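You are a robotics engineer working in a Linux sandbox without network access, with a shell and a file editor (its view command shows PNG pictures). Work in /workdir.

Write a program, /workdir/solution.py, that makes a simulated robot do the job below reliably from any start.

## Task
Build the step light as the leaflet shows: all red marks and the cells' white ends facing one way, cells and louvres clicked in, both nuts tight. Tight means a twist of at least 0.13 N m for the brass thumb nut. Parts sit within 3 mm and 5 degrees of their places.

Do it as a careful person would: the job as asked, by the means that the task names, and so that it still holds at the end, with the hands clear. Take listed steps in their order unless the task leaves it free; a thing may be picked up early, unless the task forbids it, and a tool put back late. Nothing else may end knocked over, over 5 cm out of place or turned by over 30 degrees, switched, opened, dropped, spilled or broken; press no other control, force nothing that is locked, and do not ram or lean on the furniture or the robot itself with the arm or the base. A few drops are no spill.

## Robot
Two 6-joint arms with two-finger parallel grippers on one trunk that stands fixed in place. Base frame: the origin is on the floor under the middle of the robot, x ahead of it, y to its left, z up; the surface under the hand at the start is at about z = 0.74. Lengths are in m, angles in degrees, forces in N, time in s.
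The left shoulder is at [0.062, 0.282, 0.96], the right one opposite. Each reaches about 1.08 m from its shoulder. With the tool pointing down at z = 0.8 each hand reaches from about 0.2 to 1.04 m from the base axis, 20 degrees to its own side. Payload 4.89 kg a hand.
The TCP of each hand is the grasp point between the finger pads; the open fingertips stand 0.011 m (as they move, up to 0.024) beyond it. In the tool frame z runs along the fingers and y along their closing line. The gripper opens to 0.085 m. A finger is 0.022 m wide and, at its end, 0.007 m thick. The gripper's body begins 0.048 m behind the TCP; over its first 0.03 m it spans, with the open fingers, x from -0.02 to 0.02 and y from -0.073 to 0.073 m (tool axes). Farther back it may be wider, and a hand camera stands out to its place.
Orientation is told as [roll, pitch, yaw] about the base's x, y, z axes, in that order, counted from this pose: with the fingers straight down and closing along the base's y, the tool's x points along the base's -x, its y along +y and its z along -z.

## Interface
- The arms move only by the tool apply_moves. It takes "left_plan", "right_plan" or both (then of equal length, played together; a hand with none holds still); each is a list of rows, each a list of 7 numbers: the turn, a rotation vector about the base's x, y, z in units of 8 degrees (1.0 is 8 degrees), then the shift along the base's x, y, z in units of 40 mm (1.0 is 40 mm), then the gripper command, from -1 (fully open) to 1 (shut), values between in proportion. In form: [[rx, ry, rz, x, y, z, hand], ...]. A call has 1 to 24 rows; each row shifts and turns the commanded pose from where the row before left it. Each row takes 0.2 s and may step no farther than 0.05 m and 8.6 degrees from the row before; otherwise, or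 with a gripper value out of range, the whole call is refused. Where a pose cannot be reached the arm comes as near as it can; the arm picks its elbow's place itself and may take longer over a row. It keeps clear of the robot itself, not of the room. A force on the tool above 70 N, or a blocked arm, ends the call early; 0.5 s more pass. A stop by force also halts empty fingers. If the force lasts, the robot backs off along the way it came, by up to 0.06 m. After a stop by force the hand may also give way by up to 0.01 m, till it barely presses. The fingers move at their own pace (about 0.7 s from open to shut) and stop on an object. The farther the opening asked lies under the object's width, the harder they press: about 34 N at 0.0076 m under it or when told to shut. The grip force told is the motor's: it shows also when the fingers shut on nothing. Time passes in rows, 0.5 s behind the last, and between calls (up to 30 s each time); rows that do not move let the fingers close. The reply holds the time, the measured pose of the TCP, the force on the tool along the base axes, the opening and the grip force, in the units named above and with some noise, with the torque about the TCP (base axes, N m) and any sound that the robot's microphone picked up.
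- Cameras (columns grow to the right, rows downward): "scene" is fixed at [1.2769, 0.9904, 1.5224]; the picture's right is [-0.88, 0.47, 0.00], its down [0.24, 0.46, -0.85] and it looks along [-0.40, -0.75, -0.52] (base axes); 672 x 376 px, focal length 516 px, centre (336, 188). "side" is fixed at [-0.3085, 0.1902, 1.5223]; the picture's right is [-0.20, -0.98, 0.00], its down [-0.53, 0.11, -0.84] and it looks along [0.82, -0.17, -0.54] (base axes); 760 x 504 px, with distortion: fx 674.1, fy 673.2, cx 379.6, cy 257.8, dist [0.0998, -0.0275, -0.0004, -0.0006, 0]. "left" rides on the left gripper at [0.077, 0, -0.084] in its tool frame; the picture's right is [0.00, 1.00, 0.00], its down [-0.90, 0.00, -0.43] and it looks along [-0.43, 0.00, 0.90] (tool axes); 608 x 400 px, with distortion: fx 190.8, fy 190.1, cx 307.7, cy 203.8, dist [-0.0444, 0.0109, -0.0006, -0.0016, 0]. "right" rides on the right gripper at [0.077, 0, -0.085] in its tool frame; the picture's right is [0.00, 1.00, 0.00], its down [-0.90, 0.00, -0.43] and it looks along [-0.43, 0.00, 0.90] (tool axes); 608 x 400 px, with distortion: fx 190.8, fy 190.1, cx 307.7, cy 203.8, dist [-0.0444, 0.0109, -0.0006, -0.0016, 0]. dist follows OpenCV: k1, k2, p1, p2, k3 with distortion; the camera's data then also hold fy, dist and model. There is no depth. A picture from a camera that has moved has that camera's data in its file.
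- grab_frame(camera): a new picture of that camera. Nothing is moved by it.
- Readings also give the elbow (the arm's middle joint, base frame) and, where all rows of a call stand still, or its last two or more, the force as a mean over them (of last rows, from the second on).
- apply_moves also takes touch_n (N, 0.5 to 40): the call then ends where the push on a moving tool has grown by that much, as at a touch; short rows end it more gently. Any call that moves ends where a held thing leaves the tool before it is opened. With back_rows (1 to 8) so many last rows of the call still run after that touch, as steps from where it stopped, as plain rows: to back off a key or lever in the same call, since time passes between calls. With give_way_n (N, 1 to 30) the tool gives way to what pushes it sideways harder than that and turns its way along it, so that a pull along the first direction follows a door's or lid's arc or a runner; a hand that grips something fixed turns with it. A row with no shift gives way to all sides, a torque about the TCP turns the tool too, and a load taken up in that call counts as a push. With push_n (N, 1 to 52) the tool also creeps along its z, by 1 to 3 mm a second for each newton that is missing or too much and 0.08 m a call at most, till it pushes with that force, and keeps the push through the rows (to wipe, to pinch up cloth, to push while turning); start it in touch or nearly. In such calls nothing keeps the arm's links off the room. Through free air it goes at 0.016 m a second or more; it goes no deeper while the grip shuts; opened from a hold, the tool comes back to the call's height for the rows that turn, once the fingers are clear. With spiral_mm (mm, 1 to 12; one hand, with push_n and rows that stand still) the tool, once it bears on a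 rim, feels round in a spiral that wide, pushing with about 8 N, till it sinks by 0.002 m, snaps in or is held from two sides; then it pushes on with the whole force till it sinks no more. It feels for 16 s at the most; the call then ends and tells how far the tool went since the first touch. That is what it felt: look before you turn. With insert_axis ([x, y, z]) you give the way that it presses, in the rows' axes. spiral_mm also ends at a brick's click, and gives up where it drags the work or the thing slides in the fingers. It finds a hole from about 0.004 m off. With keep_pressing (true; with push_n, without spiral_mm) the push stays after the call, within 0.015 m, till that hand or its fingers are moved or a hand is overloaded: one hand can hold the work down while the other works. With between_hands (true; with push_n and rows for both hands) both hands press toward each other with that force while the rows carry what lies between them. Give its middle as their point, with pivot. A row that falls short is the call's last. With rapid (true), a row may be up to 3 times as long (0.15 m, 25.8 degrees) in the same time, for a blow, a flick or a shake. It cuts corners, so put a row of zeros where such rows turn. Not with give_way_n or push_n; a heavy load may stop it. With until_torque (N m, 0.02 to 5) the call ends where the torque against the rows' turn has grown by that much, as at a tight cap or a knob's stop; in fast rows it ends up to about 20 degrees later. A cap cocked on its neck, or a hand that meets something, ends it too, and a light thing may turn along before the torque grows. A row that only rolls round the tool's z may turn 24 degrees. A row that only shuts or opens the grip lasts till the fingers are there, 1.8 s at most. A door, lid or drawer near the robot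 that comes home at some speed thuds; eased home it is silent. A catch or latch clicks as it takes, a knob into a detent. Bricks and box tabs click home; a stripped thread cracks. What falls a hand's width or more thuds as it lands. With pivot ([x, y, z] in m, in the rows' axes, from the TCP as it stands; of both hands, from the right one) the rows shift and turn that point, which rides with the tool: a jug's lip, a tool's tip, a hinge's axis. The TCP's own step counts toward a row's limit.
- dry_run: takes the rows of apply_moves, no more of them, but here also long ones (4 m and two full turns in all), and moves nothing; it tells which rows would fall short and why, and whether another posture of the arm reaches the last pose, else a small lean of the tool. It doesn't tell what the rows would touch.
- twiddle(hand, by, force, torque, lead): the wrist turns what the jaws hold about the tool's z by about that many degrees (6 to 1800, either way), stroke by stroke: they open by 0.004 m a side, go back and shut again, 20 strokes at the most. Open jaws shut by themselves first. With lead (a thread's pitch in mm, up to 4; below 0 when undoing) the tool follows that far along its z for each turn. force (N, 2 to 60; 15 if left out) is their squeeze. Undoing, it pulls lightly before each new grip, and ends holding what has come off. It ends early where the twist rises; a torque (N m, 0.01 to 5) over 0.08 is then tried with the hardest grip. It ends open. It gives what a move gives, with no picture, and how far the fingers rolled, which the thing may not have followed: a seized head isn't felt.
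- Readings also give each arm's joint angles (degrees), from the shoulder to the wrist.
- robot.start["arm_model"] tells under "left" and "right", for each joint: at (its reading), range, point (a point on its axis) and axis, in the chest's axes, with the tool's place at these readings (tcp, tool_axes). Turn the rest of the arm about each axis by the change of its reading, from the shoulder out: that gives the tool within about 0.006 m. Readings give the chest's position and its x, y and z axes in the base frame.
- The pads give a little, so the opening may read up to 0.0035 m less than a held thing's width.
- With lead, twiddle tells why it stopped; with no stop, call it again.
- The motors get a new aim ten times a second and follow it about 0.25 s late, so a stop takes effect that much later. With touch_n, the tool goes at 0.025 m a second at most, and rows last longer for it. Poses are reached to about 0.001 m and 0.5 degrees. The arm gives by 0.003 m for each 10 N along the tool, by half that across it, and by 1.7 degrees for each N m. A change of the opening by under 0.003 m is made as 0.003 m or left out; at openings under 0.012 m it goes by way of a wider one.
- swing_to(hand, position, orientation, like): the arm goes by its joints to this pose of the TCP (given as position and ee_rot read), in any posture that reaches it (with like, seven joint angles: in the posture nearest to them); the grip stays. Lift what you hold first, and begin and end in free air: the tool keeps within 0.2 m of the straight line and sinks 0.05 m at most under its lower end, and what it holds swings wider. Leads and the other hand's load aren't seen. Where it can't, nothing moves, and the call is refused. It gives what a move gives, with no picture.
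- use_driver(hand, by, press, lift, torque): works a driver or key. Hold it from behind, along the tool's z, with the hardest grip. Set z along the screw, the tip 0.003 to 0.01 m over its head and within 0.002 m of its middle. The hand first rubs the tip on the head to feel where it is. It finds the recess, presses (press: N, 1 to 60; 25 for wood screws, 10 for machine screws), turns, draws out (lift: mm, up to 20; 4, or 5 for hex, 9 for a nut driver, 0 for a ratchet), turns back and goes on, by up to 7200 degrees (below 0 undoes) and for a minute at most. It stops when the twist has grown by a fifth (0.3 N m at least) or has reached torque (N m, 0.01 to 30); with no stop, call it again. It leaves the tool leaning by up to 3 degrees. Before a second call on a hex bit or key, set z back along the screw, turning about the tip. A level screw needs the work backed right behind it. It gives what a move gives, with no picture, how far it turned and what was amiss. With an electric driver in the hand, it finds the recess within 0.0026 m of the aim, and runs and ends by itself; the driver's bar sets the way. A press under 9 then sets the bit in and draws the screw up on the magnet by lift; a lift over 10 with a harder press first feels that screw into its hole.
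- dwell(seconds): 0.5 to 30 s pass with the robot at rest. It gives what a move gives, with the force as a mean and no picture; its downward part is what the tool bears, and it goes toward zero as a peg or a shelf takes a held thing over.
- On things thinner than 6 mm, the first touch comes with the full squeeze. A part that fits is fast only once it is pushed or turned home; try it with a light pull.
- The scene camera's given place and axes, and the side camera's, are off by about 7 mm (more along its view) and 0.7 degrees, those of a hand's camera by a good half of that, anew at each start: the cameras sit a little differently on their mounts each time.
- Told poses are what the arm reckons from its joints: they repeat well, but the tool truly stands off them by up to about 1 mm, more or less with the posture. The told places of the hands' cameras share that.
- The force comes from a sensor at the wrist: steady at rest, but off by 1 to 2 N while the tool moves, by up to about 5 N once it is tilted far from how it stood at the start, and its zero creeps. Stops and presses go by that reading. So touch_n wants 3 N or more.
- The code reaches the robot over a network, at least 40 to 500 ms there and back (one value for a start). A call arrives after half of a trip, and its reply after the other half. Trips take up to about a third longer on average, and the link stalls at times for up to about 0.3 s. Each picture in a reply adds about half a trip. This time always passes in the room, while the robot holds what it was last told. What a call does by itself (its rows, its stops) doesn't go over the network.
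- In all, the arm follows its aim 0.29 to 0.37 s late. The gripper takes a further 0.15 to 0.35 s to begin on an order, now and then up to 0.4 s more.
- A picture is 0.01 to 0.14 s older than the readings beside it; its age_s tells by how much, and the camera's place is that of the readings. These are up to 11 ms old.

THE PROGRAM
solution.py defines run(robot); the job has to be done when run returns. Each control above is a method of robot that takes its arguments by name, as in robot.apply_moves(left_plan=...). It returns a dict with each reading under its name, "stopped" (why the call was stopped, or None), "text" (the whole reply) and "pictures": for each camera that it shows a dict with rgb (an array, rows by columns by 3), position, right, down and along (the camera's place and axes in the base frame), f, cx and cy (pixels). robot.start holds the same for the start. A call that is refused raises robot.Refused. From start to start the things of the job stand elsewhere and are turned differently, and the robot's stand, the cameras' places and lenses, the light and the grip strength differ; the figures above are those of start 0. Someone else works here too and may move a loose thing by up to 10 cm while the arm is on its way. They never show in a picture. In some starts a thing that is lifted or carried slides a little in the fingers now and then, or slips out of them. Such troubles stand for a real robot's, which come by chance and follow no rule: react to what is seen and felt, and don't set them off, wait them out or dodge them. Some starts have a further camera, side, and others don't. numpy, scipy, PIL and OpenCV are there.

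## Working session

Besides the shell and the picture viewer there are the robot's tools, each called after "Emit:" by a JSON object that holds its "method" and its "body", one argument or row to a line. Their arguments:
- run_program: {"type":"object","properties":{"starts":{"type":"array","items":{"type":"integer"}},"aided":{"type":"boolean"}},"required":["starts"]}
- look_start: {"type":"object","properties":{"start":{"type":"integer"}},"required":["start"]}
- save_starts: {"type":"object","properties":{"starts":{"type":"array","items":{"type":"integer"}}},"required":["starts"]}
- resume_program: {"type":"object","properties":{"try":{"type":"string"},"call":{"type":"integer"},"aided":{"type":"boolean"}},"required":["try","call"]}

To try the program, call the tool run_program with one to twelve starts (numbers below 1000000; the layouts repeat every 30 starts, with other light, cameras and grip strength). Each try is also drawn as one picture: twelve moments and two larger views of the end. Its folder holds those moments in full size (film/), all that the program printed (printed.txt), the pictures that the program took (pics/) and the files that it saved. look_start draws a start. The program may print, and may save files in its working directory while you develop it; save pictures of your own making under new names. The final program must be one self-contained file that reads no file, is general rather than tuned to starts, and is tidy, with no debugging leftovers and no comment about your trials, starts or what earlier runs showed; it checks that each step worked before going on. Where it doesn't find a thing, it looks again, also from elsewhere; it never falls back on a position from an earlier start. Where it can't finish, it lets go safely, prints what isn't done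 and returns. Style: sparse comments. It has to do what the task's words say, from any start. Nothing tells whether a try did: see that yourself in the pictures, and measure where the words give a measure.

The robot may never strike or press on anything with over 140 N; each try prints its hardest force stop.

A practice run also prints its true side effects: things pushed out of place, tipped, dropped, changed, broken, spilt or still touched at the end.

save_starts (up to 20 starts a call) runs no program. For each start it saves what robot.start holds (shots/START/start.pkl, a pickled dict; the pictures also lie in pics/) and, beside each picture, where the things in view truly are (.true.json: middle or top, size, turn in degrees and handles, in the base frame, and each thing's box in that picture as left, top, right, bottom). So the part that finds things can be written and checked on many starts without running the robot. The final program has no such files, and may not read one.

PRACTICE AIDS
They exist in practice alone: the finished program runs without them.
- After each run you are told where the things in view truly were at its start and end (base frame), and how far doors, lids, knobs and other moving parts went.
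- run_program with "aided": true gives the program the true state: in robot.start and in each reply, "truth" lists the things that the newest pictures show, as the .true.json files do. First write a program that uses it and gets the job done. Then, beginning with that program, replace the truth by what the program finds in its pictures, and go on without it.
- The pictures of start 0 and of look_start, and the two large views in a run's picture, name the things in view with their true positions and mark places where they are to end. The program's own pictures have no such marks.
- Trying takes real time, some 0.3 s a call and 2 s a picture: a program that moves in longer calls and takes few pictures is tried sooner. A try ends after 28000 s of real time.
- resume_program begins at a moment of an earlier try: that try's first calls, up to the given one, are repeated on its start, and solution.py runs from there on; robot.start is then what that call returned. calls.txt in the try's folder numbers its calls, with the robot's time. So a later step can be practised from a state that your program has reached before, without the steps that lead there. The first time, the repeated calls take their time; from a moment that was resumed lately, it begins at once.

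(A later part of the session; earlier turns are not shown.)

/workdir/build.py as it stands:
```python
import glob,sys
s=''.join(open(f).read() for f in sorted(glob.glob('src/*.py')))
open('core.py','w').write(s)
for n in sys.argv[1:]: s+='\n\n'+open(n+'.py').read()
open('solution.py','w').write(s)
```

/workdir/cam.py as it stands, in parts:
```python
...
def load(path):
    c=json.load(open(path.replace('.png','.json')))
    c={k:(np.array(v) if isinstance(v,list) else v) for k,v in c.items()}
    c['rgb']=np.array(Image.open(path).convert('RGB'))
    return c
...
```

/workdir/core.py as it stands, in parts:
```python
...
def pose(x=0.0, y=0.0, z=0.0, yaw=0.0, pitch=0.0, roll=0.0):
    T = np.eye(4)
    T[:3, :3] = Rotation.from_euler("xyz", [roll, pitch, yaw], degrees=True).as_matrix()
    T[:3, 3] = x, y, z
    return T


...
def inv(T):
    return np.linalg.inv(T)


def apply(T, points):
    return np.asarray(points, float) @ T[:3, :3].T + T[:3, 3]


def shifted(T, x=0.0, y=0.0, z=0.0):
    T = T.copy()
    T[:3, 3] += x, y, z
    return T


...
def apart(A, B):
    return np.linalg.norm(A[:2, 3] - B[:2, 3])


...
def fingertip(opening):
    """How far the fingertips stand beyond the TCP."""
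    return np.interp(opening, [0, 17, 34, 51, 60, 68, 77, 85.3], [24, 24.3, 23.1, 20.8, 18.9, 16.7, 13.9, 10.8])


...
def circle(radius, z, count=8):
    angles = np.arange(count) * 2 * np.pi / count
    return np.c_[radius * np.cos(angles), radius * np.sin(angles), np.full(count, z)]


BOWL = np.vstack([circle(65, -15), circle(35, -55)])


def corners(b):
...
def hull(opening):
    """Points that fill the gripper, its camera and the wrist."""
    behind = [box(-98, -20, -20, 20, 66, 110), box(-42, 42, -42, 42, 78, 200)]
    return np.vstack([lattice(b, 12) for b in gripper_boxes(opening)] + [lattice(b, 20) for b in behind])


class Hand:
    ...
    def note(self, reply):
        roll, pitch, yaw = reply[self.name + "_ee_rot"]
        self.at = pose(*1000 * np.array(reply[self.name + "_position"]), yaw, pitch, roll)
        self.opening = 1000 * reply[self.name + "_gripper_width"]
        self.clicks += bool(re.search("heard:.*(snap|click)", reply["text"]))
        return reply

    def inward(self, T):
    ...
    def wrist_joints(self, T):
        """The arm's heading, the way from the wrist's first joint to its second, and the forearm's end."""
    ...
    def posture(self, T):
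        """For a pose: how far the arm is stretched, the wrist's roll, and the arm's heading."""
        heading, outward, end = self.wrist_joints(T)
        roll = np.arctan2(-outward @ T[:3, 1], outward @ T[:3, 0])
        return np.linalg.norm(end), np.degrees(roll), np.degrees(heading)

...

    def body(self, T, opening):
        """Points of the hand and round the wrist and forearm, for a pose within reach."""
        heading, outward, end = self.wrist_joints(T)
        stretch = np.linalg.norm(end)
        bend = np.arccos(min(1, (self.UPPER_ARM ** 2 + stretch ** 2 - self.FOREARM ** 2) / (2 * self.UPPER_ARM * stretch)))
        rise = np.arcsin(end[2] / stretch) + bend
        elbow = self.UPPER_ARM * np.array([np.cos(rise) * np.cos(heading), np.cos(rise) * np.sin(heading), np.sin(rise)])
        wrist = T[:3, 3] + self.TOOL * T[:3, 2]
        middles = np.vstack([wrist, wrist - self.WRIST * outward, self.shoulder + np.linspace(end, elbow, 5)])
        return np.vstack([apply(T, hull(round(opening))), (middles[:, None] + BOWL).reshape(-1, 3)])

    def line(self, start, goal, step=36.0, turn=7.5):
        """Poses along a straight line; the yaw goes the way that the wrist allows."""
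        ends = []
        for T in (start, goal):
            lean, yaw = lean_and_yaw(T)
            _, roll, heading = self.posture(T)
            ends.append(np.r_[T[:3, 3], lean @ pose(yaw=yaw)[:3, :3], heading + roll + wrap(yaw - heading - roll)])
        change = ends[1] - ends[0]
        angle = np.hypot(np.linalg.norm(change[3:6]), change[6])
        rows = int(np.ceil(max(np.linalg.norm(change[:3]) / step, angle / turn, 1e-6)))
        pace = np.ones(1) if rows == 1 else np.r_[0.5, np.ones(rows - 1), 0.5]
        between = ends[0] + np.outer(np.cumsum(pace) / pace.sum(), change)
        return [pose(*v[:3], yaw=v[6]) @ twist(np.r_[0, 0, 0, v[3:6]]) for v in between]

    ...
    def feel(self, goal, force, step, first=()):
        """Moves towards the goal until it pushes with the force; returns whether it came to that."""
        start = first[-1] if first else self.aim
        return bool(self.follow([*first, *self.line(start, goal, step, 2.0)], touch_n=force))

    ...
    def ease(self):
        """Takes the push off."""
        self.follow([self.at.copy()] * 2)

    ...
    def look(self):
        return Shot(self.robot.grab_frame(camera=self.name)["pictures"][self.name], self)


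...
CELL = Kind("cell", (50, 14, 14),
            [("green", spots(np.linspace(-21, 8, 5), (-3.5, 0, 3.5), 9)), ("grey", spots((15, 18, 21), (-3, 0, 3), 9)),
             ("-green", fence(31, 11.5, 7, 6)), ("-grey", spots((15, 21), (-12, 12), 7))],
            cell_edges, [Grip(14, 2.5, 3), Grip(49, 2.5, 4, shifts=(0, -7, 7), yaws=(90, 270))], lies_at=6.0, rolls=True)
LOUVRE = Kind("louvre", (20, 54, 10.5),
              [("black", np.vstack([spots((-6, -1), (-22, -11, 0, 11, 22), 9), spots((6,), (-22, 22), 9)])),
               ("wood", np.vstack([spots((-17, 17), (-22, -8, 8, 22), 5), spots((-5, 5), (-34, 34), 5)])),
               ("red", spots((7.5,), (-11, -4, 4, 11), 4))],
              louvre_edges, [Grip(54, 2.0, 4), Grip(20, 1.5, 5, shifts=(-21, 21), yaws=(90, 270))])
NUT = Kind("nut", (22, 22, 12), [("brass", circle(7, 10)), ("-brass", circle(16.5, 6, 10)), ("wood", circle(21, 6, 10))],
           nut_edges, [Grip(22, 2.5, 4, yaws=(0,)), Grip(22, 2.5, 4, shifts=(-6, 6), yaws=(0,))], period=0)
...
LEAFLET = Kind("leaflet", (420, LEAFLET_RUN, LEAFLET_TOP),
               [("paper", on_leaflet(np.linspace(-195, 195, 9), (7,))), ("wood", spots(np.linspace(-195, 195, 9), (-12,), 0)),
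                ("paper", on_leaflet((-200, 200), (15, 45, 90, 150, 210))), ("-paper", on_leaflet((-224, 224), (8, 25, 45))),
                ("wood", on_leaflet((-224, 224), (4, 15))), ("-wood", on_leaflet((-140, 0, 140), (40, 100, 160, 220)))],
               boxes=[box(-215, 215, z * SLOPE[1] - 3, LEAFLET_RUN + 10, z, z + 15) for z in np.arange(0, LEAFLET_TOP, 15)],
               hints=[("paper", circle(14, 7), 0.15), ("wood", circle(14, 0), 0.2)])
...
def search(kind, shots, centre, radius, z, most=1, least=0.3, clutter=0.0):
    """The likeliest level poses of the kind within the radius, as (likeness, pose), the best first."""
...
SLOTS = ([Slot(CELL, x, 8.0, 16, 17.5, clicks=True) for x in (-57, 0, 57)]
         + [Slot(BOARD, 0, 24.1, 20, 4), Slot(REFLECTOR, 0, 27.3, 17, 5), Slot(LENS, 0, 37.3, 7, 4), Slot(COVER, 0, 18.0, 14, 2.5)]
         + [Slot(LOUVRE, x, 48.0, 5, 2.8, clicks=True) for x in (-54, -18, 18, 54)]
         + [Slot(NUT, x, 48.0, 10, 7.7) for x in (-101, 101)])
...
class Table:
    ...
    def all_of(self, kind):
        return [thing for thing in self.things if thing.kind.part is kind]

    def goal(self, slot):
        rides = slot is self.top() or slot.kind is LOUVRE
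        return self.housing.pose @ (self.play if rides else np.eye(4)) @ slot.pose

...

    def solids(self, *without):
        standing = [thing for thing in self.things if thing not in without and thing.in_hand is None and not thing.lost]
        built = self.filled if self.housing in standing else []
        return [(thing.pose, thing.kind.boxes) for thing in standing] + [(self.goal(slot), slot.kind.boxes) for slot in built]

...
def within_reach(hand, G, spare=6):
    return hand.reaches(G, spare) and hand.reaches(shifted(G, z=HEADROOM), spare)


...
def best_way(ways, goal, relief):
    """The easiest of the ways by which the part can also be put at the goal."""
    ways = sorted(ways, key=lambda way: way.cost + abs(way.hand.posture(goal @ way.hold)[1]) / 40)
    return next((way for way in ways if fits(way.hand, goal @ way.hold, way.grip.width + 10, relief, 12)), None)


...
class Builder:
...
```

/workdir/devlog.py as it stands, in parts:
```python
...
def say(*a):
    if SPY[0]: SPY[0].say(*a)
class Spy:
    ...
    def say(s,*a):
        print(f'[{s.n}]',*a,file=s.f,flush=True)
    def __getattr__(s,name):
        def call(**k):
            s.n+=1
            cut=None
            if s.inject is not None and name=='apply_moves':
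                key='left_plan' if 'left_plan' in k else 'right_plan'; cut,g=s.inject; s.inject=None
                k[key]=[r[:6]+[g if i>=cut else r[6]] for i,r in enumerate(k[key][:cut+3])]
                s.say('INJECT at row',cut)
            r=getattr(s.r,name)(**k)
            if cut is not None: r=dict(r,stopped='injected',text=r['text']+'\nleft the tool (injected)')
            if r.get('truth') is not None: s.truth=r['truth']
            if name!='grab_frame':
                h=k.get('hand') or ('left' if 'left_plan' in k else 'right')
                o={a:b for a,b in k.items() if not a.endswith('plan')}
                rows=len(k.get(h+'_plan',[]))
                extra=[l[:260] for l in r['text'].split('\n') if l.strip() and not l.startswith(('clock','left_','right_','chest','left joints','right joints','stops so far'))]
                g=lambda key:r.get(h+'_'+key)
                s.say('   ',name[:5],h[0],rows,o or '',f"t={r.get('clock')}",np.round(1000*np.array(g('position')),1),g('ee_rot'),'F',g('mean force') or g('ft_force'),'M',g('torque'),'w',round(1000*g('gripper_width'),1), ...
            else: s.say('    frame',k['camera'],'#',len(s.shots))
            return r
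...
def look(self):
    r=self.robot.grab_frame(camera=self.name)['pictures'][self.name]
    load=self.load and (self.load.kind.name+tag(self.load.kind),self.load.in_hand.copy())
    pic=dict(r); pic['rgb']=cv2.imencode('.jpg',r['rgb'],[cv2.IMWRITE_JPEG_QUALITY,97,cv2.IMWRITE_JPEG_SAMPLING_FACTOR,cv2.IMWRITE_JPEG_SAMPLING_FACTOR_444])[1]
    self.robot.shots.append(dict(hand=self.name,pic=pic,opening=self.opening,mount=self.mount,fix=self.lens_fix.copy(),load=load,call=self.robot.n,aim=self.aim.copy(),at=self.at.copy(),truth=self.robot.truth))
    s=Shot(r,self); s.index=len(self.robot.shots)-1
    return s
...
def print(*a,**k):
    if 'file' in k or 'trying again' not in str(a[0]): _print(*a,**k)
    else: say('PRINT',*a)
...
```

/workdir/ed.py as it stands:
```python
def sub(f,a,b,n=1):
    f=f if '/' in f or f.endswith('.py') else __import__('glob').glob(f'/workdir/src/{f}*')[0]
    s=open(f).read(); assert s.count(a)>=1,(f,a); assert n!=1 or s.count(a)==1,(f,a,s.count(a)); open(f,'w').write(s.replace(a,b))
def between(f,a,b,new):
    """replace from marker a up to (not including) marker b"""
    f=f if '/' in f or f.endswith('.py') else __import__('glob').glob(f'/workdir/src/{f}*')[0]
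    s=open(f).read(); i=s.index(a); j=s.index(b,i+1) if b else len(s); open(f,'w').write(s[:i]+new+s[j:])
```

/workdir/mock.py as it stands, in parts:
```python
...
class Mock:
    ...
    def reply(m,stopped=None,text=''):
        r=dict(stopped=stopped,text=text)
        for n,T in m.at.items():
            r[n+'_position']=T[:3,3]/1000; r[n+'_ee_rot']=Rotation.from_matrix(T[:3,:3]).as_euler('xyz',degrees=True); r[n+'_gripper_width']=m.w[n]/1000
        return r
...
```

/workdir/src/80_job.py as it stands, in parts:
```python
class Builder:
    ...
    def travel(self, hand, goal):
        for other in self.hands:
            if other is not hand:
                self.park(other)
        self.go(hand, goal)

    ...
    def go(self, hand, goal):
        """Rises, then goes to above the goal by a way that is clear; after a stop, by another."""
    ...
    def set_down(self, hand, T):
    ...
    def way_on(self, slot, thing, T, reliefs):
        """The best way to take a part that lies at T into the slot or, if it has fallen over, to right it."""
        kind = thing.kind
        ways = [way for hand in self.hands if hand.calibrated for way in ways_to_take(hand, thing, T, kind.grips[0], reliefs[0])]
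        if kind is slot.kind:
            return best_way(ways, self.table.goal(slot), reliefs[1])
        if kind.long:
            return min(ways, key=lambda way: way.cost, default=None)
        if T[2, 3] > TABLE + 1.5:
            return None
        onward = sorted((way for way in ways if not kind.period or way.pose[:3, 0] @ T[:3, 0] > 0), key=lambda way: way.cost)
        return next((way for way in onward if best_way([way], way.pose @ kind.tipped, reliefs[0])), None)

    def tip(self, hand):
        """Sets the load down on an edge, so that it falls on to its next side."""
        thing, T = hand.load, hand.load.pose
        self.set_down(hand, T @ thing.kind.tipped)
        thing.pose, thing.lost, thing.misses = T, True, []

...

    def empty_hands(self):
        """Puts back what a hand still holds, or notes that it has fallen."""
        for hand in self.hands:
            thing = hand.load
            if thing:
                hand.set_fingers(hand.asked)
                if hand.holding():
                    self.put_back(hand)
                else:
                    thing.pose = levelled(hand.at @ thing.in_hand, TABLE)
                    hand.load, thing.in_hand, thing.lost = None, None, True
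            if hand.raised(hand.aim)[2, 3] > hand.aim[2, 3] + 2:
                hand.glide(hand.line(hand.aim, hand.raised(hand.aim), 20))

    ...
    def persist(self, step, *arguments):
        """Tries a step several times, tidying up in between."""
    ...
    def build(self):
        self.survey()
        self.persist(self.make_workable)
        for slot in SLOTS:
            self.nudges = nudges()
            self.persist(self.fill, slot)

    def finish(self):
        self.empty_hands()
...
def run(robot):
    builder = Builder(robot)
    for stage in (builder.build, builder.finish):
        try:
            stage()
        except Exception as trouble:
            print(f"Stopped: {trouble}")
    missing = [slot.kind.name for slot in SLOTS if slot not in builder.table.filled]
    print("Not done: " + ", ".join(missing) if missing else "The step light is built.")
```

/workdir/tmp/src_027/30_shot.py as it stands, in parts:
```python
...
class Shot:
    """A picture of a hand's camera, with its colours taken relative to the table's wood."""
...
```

```bash
cd /workdir && cp -r src tmp/src_030 && cat ed.py && cat src/30_shot.py | head -70 && cat > tmp/e31.py <<'E'
from ed import *
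sub('20','''        self.clicks += bool(re.search("heard:.*(snap|click)", reply["text"]))
        return reply
''','''        return self.listen(reply)

    def listen(self, reply):
        """Counts the parts that click in, less those that pop out."""
        heard = " ".join(re.findall("heard:.*", reply["text"]))
        self.clicks += bool(re.search("snap|click", heard)) - ("pop" in heard)
        return reply
''')
between('20','    def body(self, T, opening):','    def line(self','''    def links(self, T):
        """The middles of the wrist's two joints, of the forearm's end, and of points on to the elbow."""
        heading, outward, end = self.wrist_joints(T)
        stretch = np.linalg.norm(end)
        bend = np.arccos(min(1, (self.UPPER_ARM ** 2 + stretch ** 2 - self.FOREARM ** 2) / (2 * self.UPPER_ARM * stretch)))
        rise = np.arcsin(end[2] / stretch) + bend
        elbow = self.UPPER_ARM * np.array([np.cos(rise) * np.cos(heading), np.cos(rise) * np.sin(heading), np.sin(rise)])
        wrist = T[:3, 3] + self.TOOL * T[:3, 2]
        return np.vstack([wrist, wrist - self.WRIST * outward, self.shoulder + np.linspace(end, elbow, 5)])

    def body(self, T, opening):
        """Points of the hand and round the wrist and forearm, for a pose within reach."""
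        middles = self.links(T)
        return np.vstack([apply(T, hull(round(opening))), (middles[:, None] + BOWL).reshape(-1, 3), middles[2] + COLLAR])

''')
sub('20','Shot(self.robot.grab_frame(camera=self.name)["pictures"]','Shot(self.listen(self.robot.grab_frame(camera=self.name))["pictures"]')
sub('10','''BOWL = np.vstack([circle(65, -15), circle(35, -55)])
''','''BOWL = np.vstack([circle(65, -15), circle(35, -55)])
COLLAR = circle(105, -15, 12)
''')
sub('60','''    def solids(self, *without):''','''    def before_leaflet(self, points):
        """Whether the points are in front of the line of the leaflet's foot, and so well off the wall."""
        return apply(inv(self.all_of(LEAFLET)[0].pose), points)[:, 1].max() < 0

    def solids(self, *without):''')
between('80','        onward = sorted(','    def tip(self','''        for way in sorted(ways, key=lambda way: way.cost):
            onward, tipped = not kind.period or way.pose[:3, 0] @ T[:3, 0] > 0, way.pose @ kind.tipped
            if onward and best_way([way], tipped, reliefs[0]):
                if all(self.table.before_leaflet(way.hand.links(U @ way.hold)[:3]) for U in (way.pose, tipped)):
                    return way
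        return None

''')
sub('80','''        thing, T = hand.load, hand.load.pose
        self.set_down(hand, T @ thing.kind.tipped)''','''        thing, T = hand.load, hand.load.pose
        thing.misses.append(hand.at)
        self.set_down(hand, T @ thing.kind.tipped)''')
sub('80','''    def empty_hands(self):''','''    def unclicked(self):
        return sum(slot.clicks for slot in self.table.filled) > sum(hand.clicks for hand in self.hands)

    def press_home(self):
        """After a pop, presses the uncovered cells or louvres with the fingertips, the last first, until one clicks."""
        uncovered = itertools.takewhile(lambda slot: not slot.kind.long, self.table.filled[::-1])
        for slot in [slot for slot in uncovered if slot.clicks]:
            if not self.unclicked():
                return
            opening = max(0, slot.kind.size[1] - 18)
            top = self.table.goal(slot) @ pose(z=slot.kind.size[2] + fingertip(opening))
            options = [(hand, G) for hand in self.hands for G in (top, top @ pose(yaw=180)) if within_reach(hand, G)]
            for hand, G in sorted(options, key=lambda option: apart(option[0].aim, top) + abs(option[0].posture(option[1])[1]))[:1]:
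                hand.asked = opening
                self.travel(hand, G)
                hand.feel(shifted(G, z=-10), 30, 2.5)
                hand.ease()
                self.go(hand, hand.aim)

    def empty_hands(self):''')
sub('80','''            self.persist(self.fill, slot)
''','''            self.persist(self.fill, slot)
            self.persist(self.press_home)
''')
sub('80','''    print("Not done: "''','''    if builder.unclicked():
        missing.append("clicking in a part that popped out")
    print("Not done: "''')
E
PYTHONPATH=. python3 tmp/e31.py && python3 build.py devlog xf && grep -n "def go" -A16 src/80_job.py | head -5
```

```text
def sub(f,a,b,n=1):
    f=f if '/' in f or f.endswith('.py') else __import__('glob').glob(f'/workdir/src/{f}*')[0]
    s=open(f).read(); assert s.count(a)>=1,(f,a); assert n!=1 or s.count(a)==1,(f,a,s.count(a)); open(f,'w').write(s.replace(a,b))
def between(f,a,b,new):
    """replace from marker a up to (not including) marker b"""
    f=f if '/' in f or f.endswith('.py') else __import__('glob').glob(f'/workdir/src/{f}*')[0]
    s=open(f).read(); i=s.index(a); j=s.index(b,i+1) if b else len(s); open(f,'w').write(s[:i]+new+s[j:])


PLAN_FOCAL, PLAN_HALF = 190.0, 380


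def camera_pose(picture):
    return frame([picture["right"], picture["down"], picture["along"]], 1000 * np.array(picture["position"]))


def blocked(eye, points, solids, slack=1.0):
    """Which of the points lie behind one of the solids, each a pose and its boxes."""
    hidden = np.zeros(len(points), bool)
    for T, boxes in solids:
        back = inv(T)
        start = apply(back, eye)
        rays = (apply(back, points) - start).astype(np.float32)
        stop = 1 - slack / np.linalg.norm(rays, axis=1)
        slope = 1 / np.where(rays == 0, np.float32(1e-9), rays).T
        for low, high in boxes:
            a = (low - start).astype(np.float32)[:, None] * slope
            b = (high - start).astype(np.float32)[:, None] * slope
            enter, leave = np.minimum(a, b).max(0), np.maximum(a, b).min(0)
            hidden |= (enter < leave) & (enter < stop) & (leave > 0)
    return hidden


def grown(boxes, by):
    return [b + np.outer([-1, 1], by) for b in boxes]


class Shot:
    """A picture of a hand's camera, with its colours taken relative to the table's wood."""

    def __init__(self, picture, hand):
        self.hand, self.opening = hand, hand.opening
        self.tool = camera_pose(picture) @ inv(hand.mount)
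        self.tool[:3, 3] = hand.at[:3, 3]
        self.focal = np.array([picture["f"], picture.get("fy", picture["f"])])
        self.centre = np.array([picture["cx"], picture["cy"]]) - 0.5
        self.dist = picture.get("dist", np.zeros(5))
        rgb = picture["rgb"].astype(np.float32)
        logs = np.log(cv2.GaussianBlur(rgb, (0, 0), 0.7) + 5)
        tone = np.dstack([logs[..., 0] - logs[..., 1], logs[..., 2] - logs[..., 1], logs.mean(2)])
        warmth = tone[..., 0] - tone[..., 1]
        wood = (warmth > 0.35) & (tone[..., 0] > 0.03) & (tone[..., 2] > 3.7)
        usual = np.median(tone[wood], axis=0) if wood.sum() > 500 else np.float32([0.2, -0.33, 4.7])
        local = usual
        for blur in (16, 7):
            wood = (abs(tone - local) < [0.05, 0.09, 0.7]).all(2) & (abs(tone - usual) < [0.07, 0.13, 1.0]).all(2)
            sums = np.dstack([tone * wood[..., None], wood]).astype(np.float32)
            sums = cv2.resize(sums, None, fx=0.25, fy=0.25, interpolation=cv2.INTER_AREA)
            sums = cv2.resize(cv2.GaussianBlur(sums, (0, 0), blur), tone.shape[1::-1])
            local = (sums[..., :3] + 0.03 * local) / (sums[..., 3:] + 0.03)
        self.tone = (tone - local).astype(np.float32)
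        gain = np.exp([0.2 - usual[0], 0.0, -0.33 - usual[1]]) * 120 / np.exp(usual[2])
        self.rgb = rgb * gain.astype(np.float32)
        self.masked = [(self.tool @ hand.load.in_hand, hand.load.kind)] if hand.load else []
        self.plan_view = None

    @property
    def camera(self):
        return self.tool @ self.hand.mount @ self.hand.lens_fix

    def project(self, points, camera=None):
        q = apply(inv(self.camera if camera is None else camera), points)
        x, y = np.clip(q[:, :2].T / np.maximum(q[:, 2], 1e-3), -2.5, 2.5)
        k1, k2, p1, p2, k3 = self.dist
        r2 = x * x + y * y
        bulge = 1 + r2 * (k1 + r2 * (k2 + r2 * k3))
        u = x * bulge + 2 * p1 * x * y + p2 * (r2 + 2 * x * x)
22:    def go(self, hand, goal):
23-        """Rises, then goes to above the goal by a way that is clear; after a stop, by another."""
24-        start, goal = hand.raised(hand.aim), hand.raised(goal)
25-        relief = self.table.relief(margin=0)
26-        first, last = [shifted(T, *120 * hand.inward(T) + [0, 0, 30]) for T in (start, goal)]
```

```bash
cd /workdir && sed -i "s/r=self.robot.grab_frame(camera=self.name)\['pictures'\]/r=self.listen(self.robot.grab_frame(camera=self.name))['pictures']/; s/else: s.say('    frame',k\['camera'\],'#',len(s.shots))/else: s.say('    frame',k['camera'],'#',len(s.shots),*re.findall('heard.*',r['text']))/" devlog.py && cat > xpop.py <<'E'
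# dev: two cells, cover, three louvres; some are let go unclicked, as after a pop
SLOTS[:]=SLOTS[:2]+SLOTS[6:10]
_discover=Builder.discover
Builder.discover=lambda s,kind,count:_discover(s,kind,{CELL:3,LOUVRE:4,NUT:2}.get(kind,1))
_lower=Builder.lower; OWED=[]
def lower(self,hand,G,slot,searching):
    k=SLOTS.index(slot)
    if k not in (1,3,4): return _lower(self,hand,G,slot,searching)
    feel=hand.feel
    def soft(goal,force,step,first=()):
        if force>=20:
            if hand.clicks==before: hand.clicks+=1; OWED.append(hand); say('FAKE CLICK')
            return True
        return feel(goal,4,min(step,1) if first else step,first)
    hand.feel=soft; before=hand.clicks
    try: return _lower(self,hand,G,slot,searching)
    finally: del hand.feel
Builder.lower=lower
_press=Builder.press_home
def press_home(self):
    if len(self.table.filled)!=5:
        while OWED: OWED.pop().clicks-=1
    was=self.unclicked(); say('PRESS_HOME',was); _press(self); say('after',self.unclicked())
    if was: print('pop after',len(self.table.filled),'-> still unclicked' if self.unclicked() else '-> clicked')
Builder.press_home=press_home
E
python3 build.py devlog xf && (time python3 mock.py 1 2 3 4 5 6 7 8 9 10 11 12 13 14 15 16 17 18 19 20 21 22 23 24 2>&1 | cut -c1-200 | tail -40); python3 build.py devlog xpop; tail -30 mock.py
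```

```text
1 ok 227c 84p 913s cpu1 lr Rcel Lcel Lcel Lboa Lref Llen Lcov Llou Llou Llou Rlou [relay louvre 45 True] Llou Lnut Lnut
2 ok 236c 87p 952s cpu3 lr Lcel Lcel Lcel Lboa^15 Lref^20/16 [slide lens 24 True] Llen^20/32 Lcov Llou Llou Llou Llou Lnut Lnut^10 [relay nut 84 True] Lnut
3 ok 231c 87p 924s cpu2 lr Rcel Rcel Rcel Lboa Lref^5 [slide lens 48 True] Llen^15 Lcov Llou Llou Rlou Rlou^5 [relay louvre 43 True] Rlou Rnut Rnut
4 ok 237c 87p 947s cpu2 lr Rhou [relay housing 238 True] Rcel Rcel Rcel Lboa Lref Llen^10 Rcov Rlou Rlou Rlou RlouX [relay louvre 59 True] Rlou Rnut Rnut
5 ok 243c 89p 967s cpu3 lr Lhou [relay housing 171 True] Lcel Lcel Lcel Lboa Lref^20 [slide lens 72 True] Llen^20 Lcov Llou Llou Llou Rlou [relay louvre 88 True] Llou Lnut Lnut
6 ok 250c 89p 975s cpu2 lr Lhou [relay housing 196 True] Lcel Lcel Rcel [relay cell 117 True] Lcel Lboa Lref Llen^5 Lcov Llou Llou Llou Rlou [relay louvre 45 True] Llou Lnut Lnut
7 ok 241c 87p 961s cpu3 lr Lcel Lcel Lcel Lboa Lref^20 [slide lens 72 True] Llen^20 Rcov^5 Llou Llou Llou Rlou Lnut Rnut [relay nut 64 True] Lnut
8 ok 215c 83p 872s cpu1 lr Rcel Rcel Rcel Lboa Lref Llen^5 Rcov Rlou Rlou Rlou Rlou Rnut Rnut
9 ok 221c 84p 891s cpu2 lr Rcel Rcel Rcel Lboa Lref [slide lens 60 True] Llen^5 Lcov Llou Llou Llou Llou Lnut Lnut
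10 ok 257c 91p 1009s cpu4 lr Lcel Lcel Lcel Lboa^10 [slide reflector 72 True] Lref^10 [slide lens 144 True] Llen^10 Lcov Llou Llou Llou Rlou [relay louvre 66 True] Llou Lnut Rnut [relay nut 61 True] L
11 ok 218c 83p 889s cpu1 lr Rcel Rcel Rcel Lboa Lref^5 Llen^10 Lcov Llou Llou Rlou Rlou Lnut Lnut
12 ok 210c 83p 857s cpu1 lr Rcel Rcel Rcel Rboa Rref Rlen Rcov Rlou Rlou Rlou Rlou Rnut Rnut
13 ok 259c 91p 992s cpu2 lr Lcel Lcel Lcel Lboa Lref^20/-16 [slide lens 84 True] Llen^20 Lcov Llou Llou^5 [relay louvre 81 True] Llou Llou^15 [relay louvre 59 True] Llou Rlou [relay louvre 73 True] Ll
14 ok 244c 89p 975s cpu3 lr Lcel Lcel Lcel Lboa [slide reflector 24 True] Lref^20/-32 [slide lens 120 True] Llen^10 Lcov Llou Llou Llou Rlou [relay louvre 62 True] Llou Lnut Lnut
15 ok 234c 87p 946s cpu2 lr Rcel Rcel Rcel Lboa^5 [slide reflector 72 True] Lref^5 [slide lens 144 True] Llen^5 Rcov Rlou Rlou Rlou Rlou Rnut Lnut
16 ok 229c 86p 919s cpu2 lr Rcel Rcel Rcel Lboa Lref [slide lens 84 True] Llen Lcov Llou Rlou Rlou Rlou^15 [relay louvre 64 True] Rlou Rnut Rnut
17 ok 224c 85p 900s cpu1 lr Rcel Rcel Rcel Lboa Lref Llen Rcov Rlou Rlou Rlou RlouX [relay louvre 49 True] Rlou Rnut Rnut
18 ok 213c 83p 872s cpu1 lr Rcel Rcel Rcel Lboa Lref Llen^20/32 Rcov Rlou Rlou Rlou Rlou Lnut Lnut
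19 ok 227c 85p 917s cpu2 lr Rcel Rcel Rcel Lboa Lref [slide lens 36 True] Llen Rcov Rlou Rlou Rlou Rlou Rnut Lnut
20 ok 235c 87p 954s cpu2 lr Rcel Rcel Rcel Lboa Lref^5 [slide lens 84 True] Llen Rcov^15/26 Rlou Rlou Rlou RlouX [relay louvre 49 True] Llou Rnut Rnut
21 ok 223c 84p 886s cpu2 lr Lcel Lcel Lcel Lboa Lref Llen Lcov^35/23 [relay cover 115 True] Lcov Llou Llou Llou Llou Lnut Lnut
22 ok 229c 84p 936s cpu2 lr Rcel Rcel Rcel Lboa Lref^15 [slide lens 48 True] Llen^20 Lcov Llou Llou Llou Rlou Rnut Rnut
23 ok 213c 83p 873s cpu1 lr Rcel Rcel Rcel Lboa Lref^5 Llen^20/16 Rcov Rlou Rlou Rlou Rlou Lnut Lnut
24 ok 252c 89p 995s cpu2 lr Rcel Lcel Lcel Lboa Lref [slide lens 60 True] Llen Lcov Llou Rlou Rlou [relay louvre 53 True] Llou LlouX^30 [relay louvre 130 True] Llou Lnut Rnut
    leaf=core.search(LEAFLET,ov,(800,0),750,TABLE)[0][1]
    def near(kind,c,r): return sorted([t for t in m.things if t.kind is kind and np.hypot(*(t.pose[:2,3]-c))<r],key=lambda t:np.hypot(*(t.pose[:2,3]-c)))
    core.search=lambda kind,shots,c,r,z,most=1,least=0:[(1,leaf)] if kind is LEAFLET else [(1,t.pose.copy()) for t in near(kind,c,r)][:most]
    core.Table.sightings=lambda self,kind,shots,z,centre=None,radius=0:[(1,t.pose.copy()) for t in m.things if t.kind is kind]
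    class F:
        def __init__(f,kind,guess,*a,**k):
            t=near(kind,guess[:2,3],8); f.support=1.0 if t else 0; f.error=np.zeros(6)
            f.pose=min(kind.turns(t[0].pose),key=lambda U:abs(wrap(yaw_of(U)-yaw_of(guess)))) if t else guess
            if t and kind is NUT: f.pose=guess.copy(); f.pose[:3,3]=t[0].pose[:3,3]
    core.Fit=F; core.Table.seated=lambda *a:True; core.share=lambda m,p,s,T:1 if T.ndim==2 else real['share'](m,p,s,T)
    def cal(hand,*a): hand.calibrated=True; return True
    core.calibrate=cal
    def look(h): m.pics+=1; m.time+=.5; return types.SimpleNamespace(tool=h.at.copy())
    core.Hand.look=look
    b=Builder(m); ev=[]
    lr=b.look_round
    b.look_round=lambda *a:(lr(*a),list(ov))[1]
    for name in('relay','slide','pick'):
        def w(thing,x,f=getattr(b,name),name=name):
            T=thing.pose.copy()
            if name=='pick':
                ev.append(f'{x.hand.name[0].upper()}{thing.kind.name[:3]}'+('X' if x.grip is not thing.kind.grips[0] else '')+(f'^{tilt_of(x.hold):.0f}' if tilt_of(x.hold)>1 else '')+(f'/{x.hold[0,3]-x.hold[0,2]*22:.0f}' if abs(x.hold[0,3]-x.hold[0,2]*22)>8 else '')); return f(thing,x)
            r=f(thing,x); ev.append(f'[{name} {thing.kind.name} {apart(T,thing.pose):.0f} {r}]'); return r
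        setattr(b,name,w)
    t=time.time()
    try: b.build(); b.finish(); ok='ok'
    except Trouble as e: ok='FAIL '+str(e)
    print(s,ok,f'{m.calls}c {m.pics}p {m.time:.0f}s cpu{time.time()-t:.0f}',''.join(h.name[0] for h in b.hands if h.calibrated),' '.join(ev))
if __name__=='__main__':
    for s in map(int,sys.argv[1:]): test(s)
real	1m24.825s
user	1m23.764s
sys	0m1.336s
```

Emit:
{"method": "run_program", "body": {
  "starts": [1,8,12,16,19]
}}

```text
start 1: the program ran to its end; ended at 8 s after 4 calls; force stops 0; side effects: none; picture: runs/031_start1/film.png
truly, at the start (base frame, m): step light housing middle [0.742, 0.17, 0.769], turned 79.0 degrees; green lamp board middle [0.888, 0.455, 0.751], turned -172.0 degrees; white reflector middle [0.898, 0.384, 0.755], turned -172.0 degrees; blue lens middle [0.907, 0.312, 0.753], turned -172.0 degrees; step light cover middle [0.85, 0.032, 0.757], turned -155.0 degrees; green cell middle [0.546, 0.025, 0.753], turned -142.0 degrees; green cell middle [0.572, -0.008, 0.753], turned -142.0 degrees; green cell middle [0.598, -0.041, 0.753], turned -142.0 degrees; brass thumb nut middle [0.57, 0.1, 0.746], turned 21.0 degrees; brass thumb nut middle [0.443, -0.06, 0.746], turned -137.0 degrees; black louvre middle [0.645, -0.061, 0.745], turned -44.0 degrees; black louvre middle [0.573, -0.177, 0.745], turned 70.0 degrees; black louvre middle [0.469, -0.093, 0.745], turned 128.0 degrees; black louvre middle [0.838, -0.124, 0.745], turned -35.0 degrees; cell rest middle [0.572, -0.007, 0.746], turned -142.0 degrees; parts rest middle [0.898, 0.384, 0.745], turned -172.0 degrees
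truly, at the end (base frame, m): step light housing middle [0.742, 0.17, 0.769], turned 79.0 degrees; green lamp board middle [0.888, 0.455, 0.751], turned -172.0 degrees; white reflector middle [0.898, 0.384, 0.755], turned -172.0 degrees; blue lens middle [0.907, 0.312, 0.753], turned -172.0 degrees; step light cover middle [0.85, 0.032, 0.757], turned -155.0 degrees; green cell middle [0.546, 0.025, 0.753], turned -142.0 degrees; green cell middle [0.572, -0.008, 0.753], turned -142.0 degrees; green cell middle [0.598, -0.041, 0.753], turned -142.0 degrees; brass thumb nut middle [0.57, 0.1, 0.746], turned 21.0 degrees; brass thumb nut middle [0.443, -0.06, 0.746], turned -137.0 degrees; black louvre middle [0.645, -0.061, 0.745], turned -44.0 degrees; black louvre middle [0.573, -0.177, 0.745], turned 70.0 degrees; black louvre middle [0.469, -0.093, 0.745], turned 128.0 degrees; black louvre middle [0.838, -0.124, 0.745], turned -35.0 degrees
Stopped: 'function' object has no attribute 'append'
Not done: cell, cell, cover, louvre, louvre, louvre

start 8: the program ran to its end; ended at 10 s after 4 calls; force stops 0; side effects: none; picture: runs/031_start8/film.png
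truly, at the start (base frame, m): step light housing middle [0.67, 0.101, 0.769], turned -175.0 degrees; green lamp board middle [0.863, 0.358, 0.751], turned -136.0 degrees; white reflector middle [0.913, 0.306, 0.755], turned -136.0 degrees; blue lens middle [0.963, 0.254, 0.753], turned -136.0 degrees; step light cover middle [0.863, -0.029, 0.757], turned -157.0 degrees; green cell middle [0.627, -0.072, 0.753], turned -139.0 degrees; green cell middle [0.655, -0.104, 0.753], turned -139.0 degrees; green cell middle [0.682, -0.135, 0.753], turned -139.0 degrees; brass thumb nut middle [0.624, -0.355, 0.746], turned -32.0 degrees; brass thumb nut middle [0.526, -0.223, 0.746], turned -49.0 degrees; black louvre middle [0.5, 0.072, 0.745], turned -138.0 degrees; black louvre middle [0.654, -0.233, 0.745], turned -97.0 degrees; black louvre middle [0.79, -0.191, 0.745], turned -131.0 degrees; black louvre middle [0.421, -0.074, 0.745], turned -59.0 degrees; parts rest middle [0.913, 0.306, 0.745], turned -136.0 degrees; cell rest middle [0.654, -0.103, 0.746], turned -139.0 degrees
truly, at the end (base frame, m): step light housing middle [0.67, 0.101, 0.769], turned -175.0 degrees; green lamp board middle [0.863, 0.358, 0.751], turned -136.0 degrees; white reflector middle [0.913, 0.306, 0.755], turned -136.0 degrees; blue lens middle [0.963, 0.254, 0.753], turned -136.0 degrees; step light cover middle [0.863, -0.029, 0.757], turned -157.0 degrees; green cell middle [0.627, -0.072, 0.753], turned -139.0 degrees; green cell middle [0.655, -0.104, 0.753], turned -139.0 degrees; green cell middle [0.682, -0.135, 0.753], turned -139.0 degrees; brass thumb nut middle [0.624, -0.355, 0.746], turned -32.0 degrees; brass thumb nut middle [0.526, -0.223, 0.746], turned -49.0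 degrees; black louvre middle [0.5, 0.072, 0.745], turned -138.0 degrees; black louvre middle [0.654, -0.233, 0.745], turned -97.0 degrees; black louvre middle [0.79, -0.191, 0.745], turned -131.0 degrees; black louvre middle [0.421, -0.074, 0.745], turned -59.0 degrees
Stopped: 'function' object has no attribute 'append'
Not done: cell, cell, cover, louvre, louvre, louvre

start 12: the program ran to its end; ended at 11 s after 4 calls; force stops 0; side effects: none; picture: runs/031_start12/film.png
truly, at the start (base frame, m): step light housing middle [0.684, -0.07, 0.769], turned 133.0 degrees; green lamp board middle [0.911, -0.265, 0.751], turned -160.0 degrees; white reflector middle [0.936, -0.332, 0.755], turned -160.0 degrees; blue lens middle [0.961, -0.4, 0.753], turned -160.0 degrees; step light cover middle [0.68, -0.295, 0.757], turned -180.0 degrees; green cell middle [0.481, -0.251, 0.753], turned 179.0 degrees; green cell middle [0.48, -0.293, 0.753], turned 179.0 degrees; green cell middle [0.479, -0.335, 0.753], turned 179.0 degrees; brass thumb nut middle [0.744, -0.204, 0.746], turned 169.0 degrees; brass thumb nut middle [0.642, -0.384, 0.746], turned 118.0 degrees; black louvre middle [0.404, -0.036, 0.745], turned 114.0 degrees; black louvre middle [0.367, -0.396, 0.745], turned 48.0 degrees; black louvre middle [0.388, -0.19, 0.745], turned 10.0 degrees; black louvre middle [0.518, -0.016, 0.745], turned -161.0 degrees; step light leaflet middle [0.604, -0.563, 0.873], turned 174.0 degrees; cell rest middle [0.48, -0.292, 0.746], turned 179.0 degrees
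truly, at the end (base frame, m): step light housing middle [0.684, -0.07, 0.769], turned 133.0 degrees; green lamp board middle [0.911, -0.265, 0.751], turned -160.0 degrees; white reflector middle [0.936, -0.332, 0.755], turned -160.0 degrees; blue lens middle [0.961, -0.4, 0.753], turned -160.0 degrees; step light cover middle [0.68, -0.295, 0.757], turned -180.0 degrees; green cell middle [0.481, -0.251, 0.753], turned 179.0 degrees; green cell middle [0.48, -0.293, 0.753], turned 179.0 degrees; green cell middle [0.479, -0.335, 0.753], turned 179.0 degrees; brass thumb nut middle [0.744, -0.204, 0.746], turned 169.0 degrees; brass thumb nut middle [0.642, -0.384, 0.746], turned 118.0 degrees; black louvre middle [0.404, -0.036, 0.745], turned 114.0 degrees; black louvre middle [0.367, -0.396, 0.745], turned 48.0 degrees; black louvre middle [0.388, -0.19, 0.745], turned 10.0 degrees; black louvre middle [0.518, -0.016, 0.745], turned -161.0 degrees; step light leaflet middle [0.604, -0.563, 0.873], turned 174.0 degrees; cell rest middle [0.48, -0.292, 0.746], turned 179.0 degrees
Stopped: 'function' object has no attribute 'append'
Not done: cell, cell, cover, louvre, louvre, louvre

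start 16: the program ran to its end; ended at 9 s after 4 calls; force stops 0; side effects: none; picture: runs/031_start16/film.png
truly, at the start (base frame, m): step light housing middle [0.714, 0.152, 0.769], turned -51.0 degrees; green lamp board middle [0.875, 0.292, 0.751], turned -106.0 degrees; white reflector middle [0.944, 0.272, 0.755], turned -106.0 degrees; blue lens middle [1.013, 0.251, 0.753], turned -106.0 degrees; step light cover middle [0.839, -0.001, 0.757], turned 49.0 degrees; green cell middle [0.599, -0.004, 0.753], turned -131.0 degrees; green cell middle [0.631, -0.031, 0.753], turned -131.0 degrees; green cell middle [0.663, -0.059, 0.753], turned -131.0 degrees; brass thumb nut middle [0.696, 0.018, 0.746], turned -7.0 degrees; brass thumb nut middle [0.624, -0.179, 0.746], turned 115.0 degrees; black louvre middle [0.928, -0.039, 0.745], turned -2.0 degrees; black louvre middle [0.744, -0.123, 0.745], turned -151.0 degrees; black louvre middle [0.627, -0.317, 0.745], turned -177.0 degrees; black louvre middle [0.683, -0.227, 0.745], turned 77.0 degrees; cell rest middle [0.63, -0.031, 0.746], turned -131.0 degrees
truly, at the end (base frame, m): step light housing middle [0.714, 0.152, 0.769], turned -51.0 degrees; green lamp board middle [0.875, 0.292, 0.751], turned -106.0 degrees; white reflector middle [0.944, 0.272, 0.755], turned -106.0 degrees; blue lens middle [1.013, 0.251, 0.753], turned -106.0 degrees; step light cover middle [0.839, -0.001, 0.757], turned 49.0 degrees; green cell middle [0.599, -0.004, 0.753], turned -131.0 degrees; green cell middle [0.631, -0.031, 0.753], turned -131.0 degrees; green cell middle [0.663, -0.059, 0.753], turned -131.0 degrees; brass thumb nut middle [0.696, 0.018, 0.746], turned -7.0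 degrees; brass thumb nut middle [0.624, -0.179, 0.746], turned 115.0 degrees; black louvre middle [0.928, -0.039, 0.745], turned -2.0 degrees; black louvre middle [0.744, -0.123, 0.745], turned -151.0 degrees; black louvre middle [0.627, -0.317, 0.745], turned -177.0 degrees; black louvre middle [0.683, -0.227, 0.745], turned 77.0 degrees
Stopped: 'function' object has no attribute 'append'
Not done: cell, cell, cover, louvre, louvre, louvre

start 19: the program ran to its end; ended at 9 s after 4 calls; force stops 0; side effects: none; picture: runs/031_start19/film.png
truly, at the start (base frame, m): step light housing middle [0.748, 0.035, 0.769], turned 52.0 degrees; green lamp board middle [0.849, 0.314, 0.751], turned -112.0 degrees; white reflector middle [0.916, 0.287, 0.755], turned -112.0 degrees; blue lens middle [0.983, 0.261, 0.753], turned -112.0 degrees; step light cover middle [0.857, -0.013, 0.757], turned -145.0 degrees; green cell middle [0.625, -0.088, 0.753], turned -142.0 degrees; green cell middle [0.651, -0.121, 0.753], turned -142.0 degrees; green cell middle [0.677, -0.154, 0.753], turned -142.0 degrees; brass thumb nut middle [0.725, 0.152, 0.746], turned 119.0 degrees; brass thumb nut middle [0.738, -0.168, 0.746], turned -141.0 degrees; black louvre middle [0.544, -0.227, 0.745], turned -46.0 degrees; black louvre middle [0.743, -0.262, 0.745], turned -139.0 degrees; black louvre middle [0.847, -0.178, 0.745], turned 120.0 degrees; black louvre middle [0.773, -0.339, 0.745], turned 35.0 degrees; parts rest middle [0.916, 0.287, 0.745], turned -112.0 degrees; cell rest middle [0.65, -0.12, 0.746], turned -142.0 degrees
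truly, at the end (base frame, m): step light housing middle [0.748, 0.035, 0.769], turned 52.0 degrees; green lamp board middle [0.849, 0.314, 0.751], turned -112.0 degrees; white reflector middle [0.916, 0.287, 0.755], turned -112.0 degrees; blue lens middle [0.983, 0.261, 0.753], turned -112.0 degrees; step light cover middle [0.857, -0.013, 0.757], turned -145.0 degrees; green cell middle [0.625, -0.088, 0.753], turned -142.0 degrees; green cell middle [0.651, -0.121, 0.753], turned -142.0 degrees; green cell middle [0.677, -0.154, 0.753], turned -142.0 degrees; brass thumb nut middle [0.725, 0.152, 0.746], turned 119.0 degrees; brass thumb nut middle [0.738, -0.168, 0.746], turned -141.0 degrees; black louvre middle [0.544, -0.227, 0.745], turned -46.0 degrees; black louvre middle [0.743, -0.262, 0.745], turned -139.0 degrees; black louvre middle [0.847, -0.178, 0.745], turned 120.0 degrees; black louvre middle [0.773, -0.339, 0.745], turned 35.0 degrees
Stopped: 'function' object has no attribute 'append'
Not done: cell, cell, cover, louvre, louvre, louvre
```

```bash
cd /workdir && echo 'run=spied(run)' >> xpop.py && python3 build.py devlog xpop
```

```text
(no output)
```

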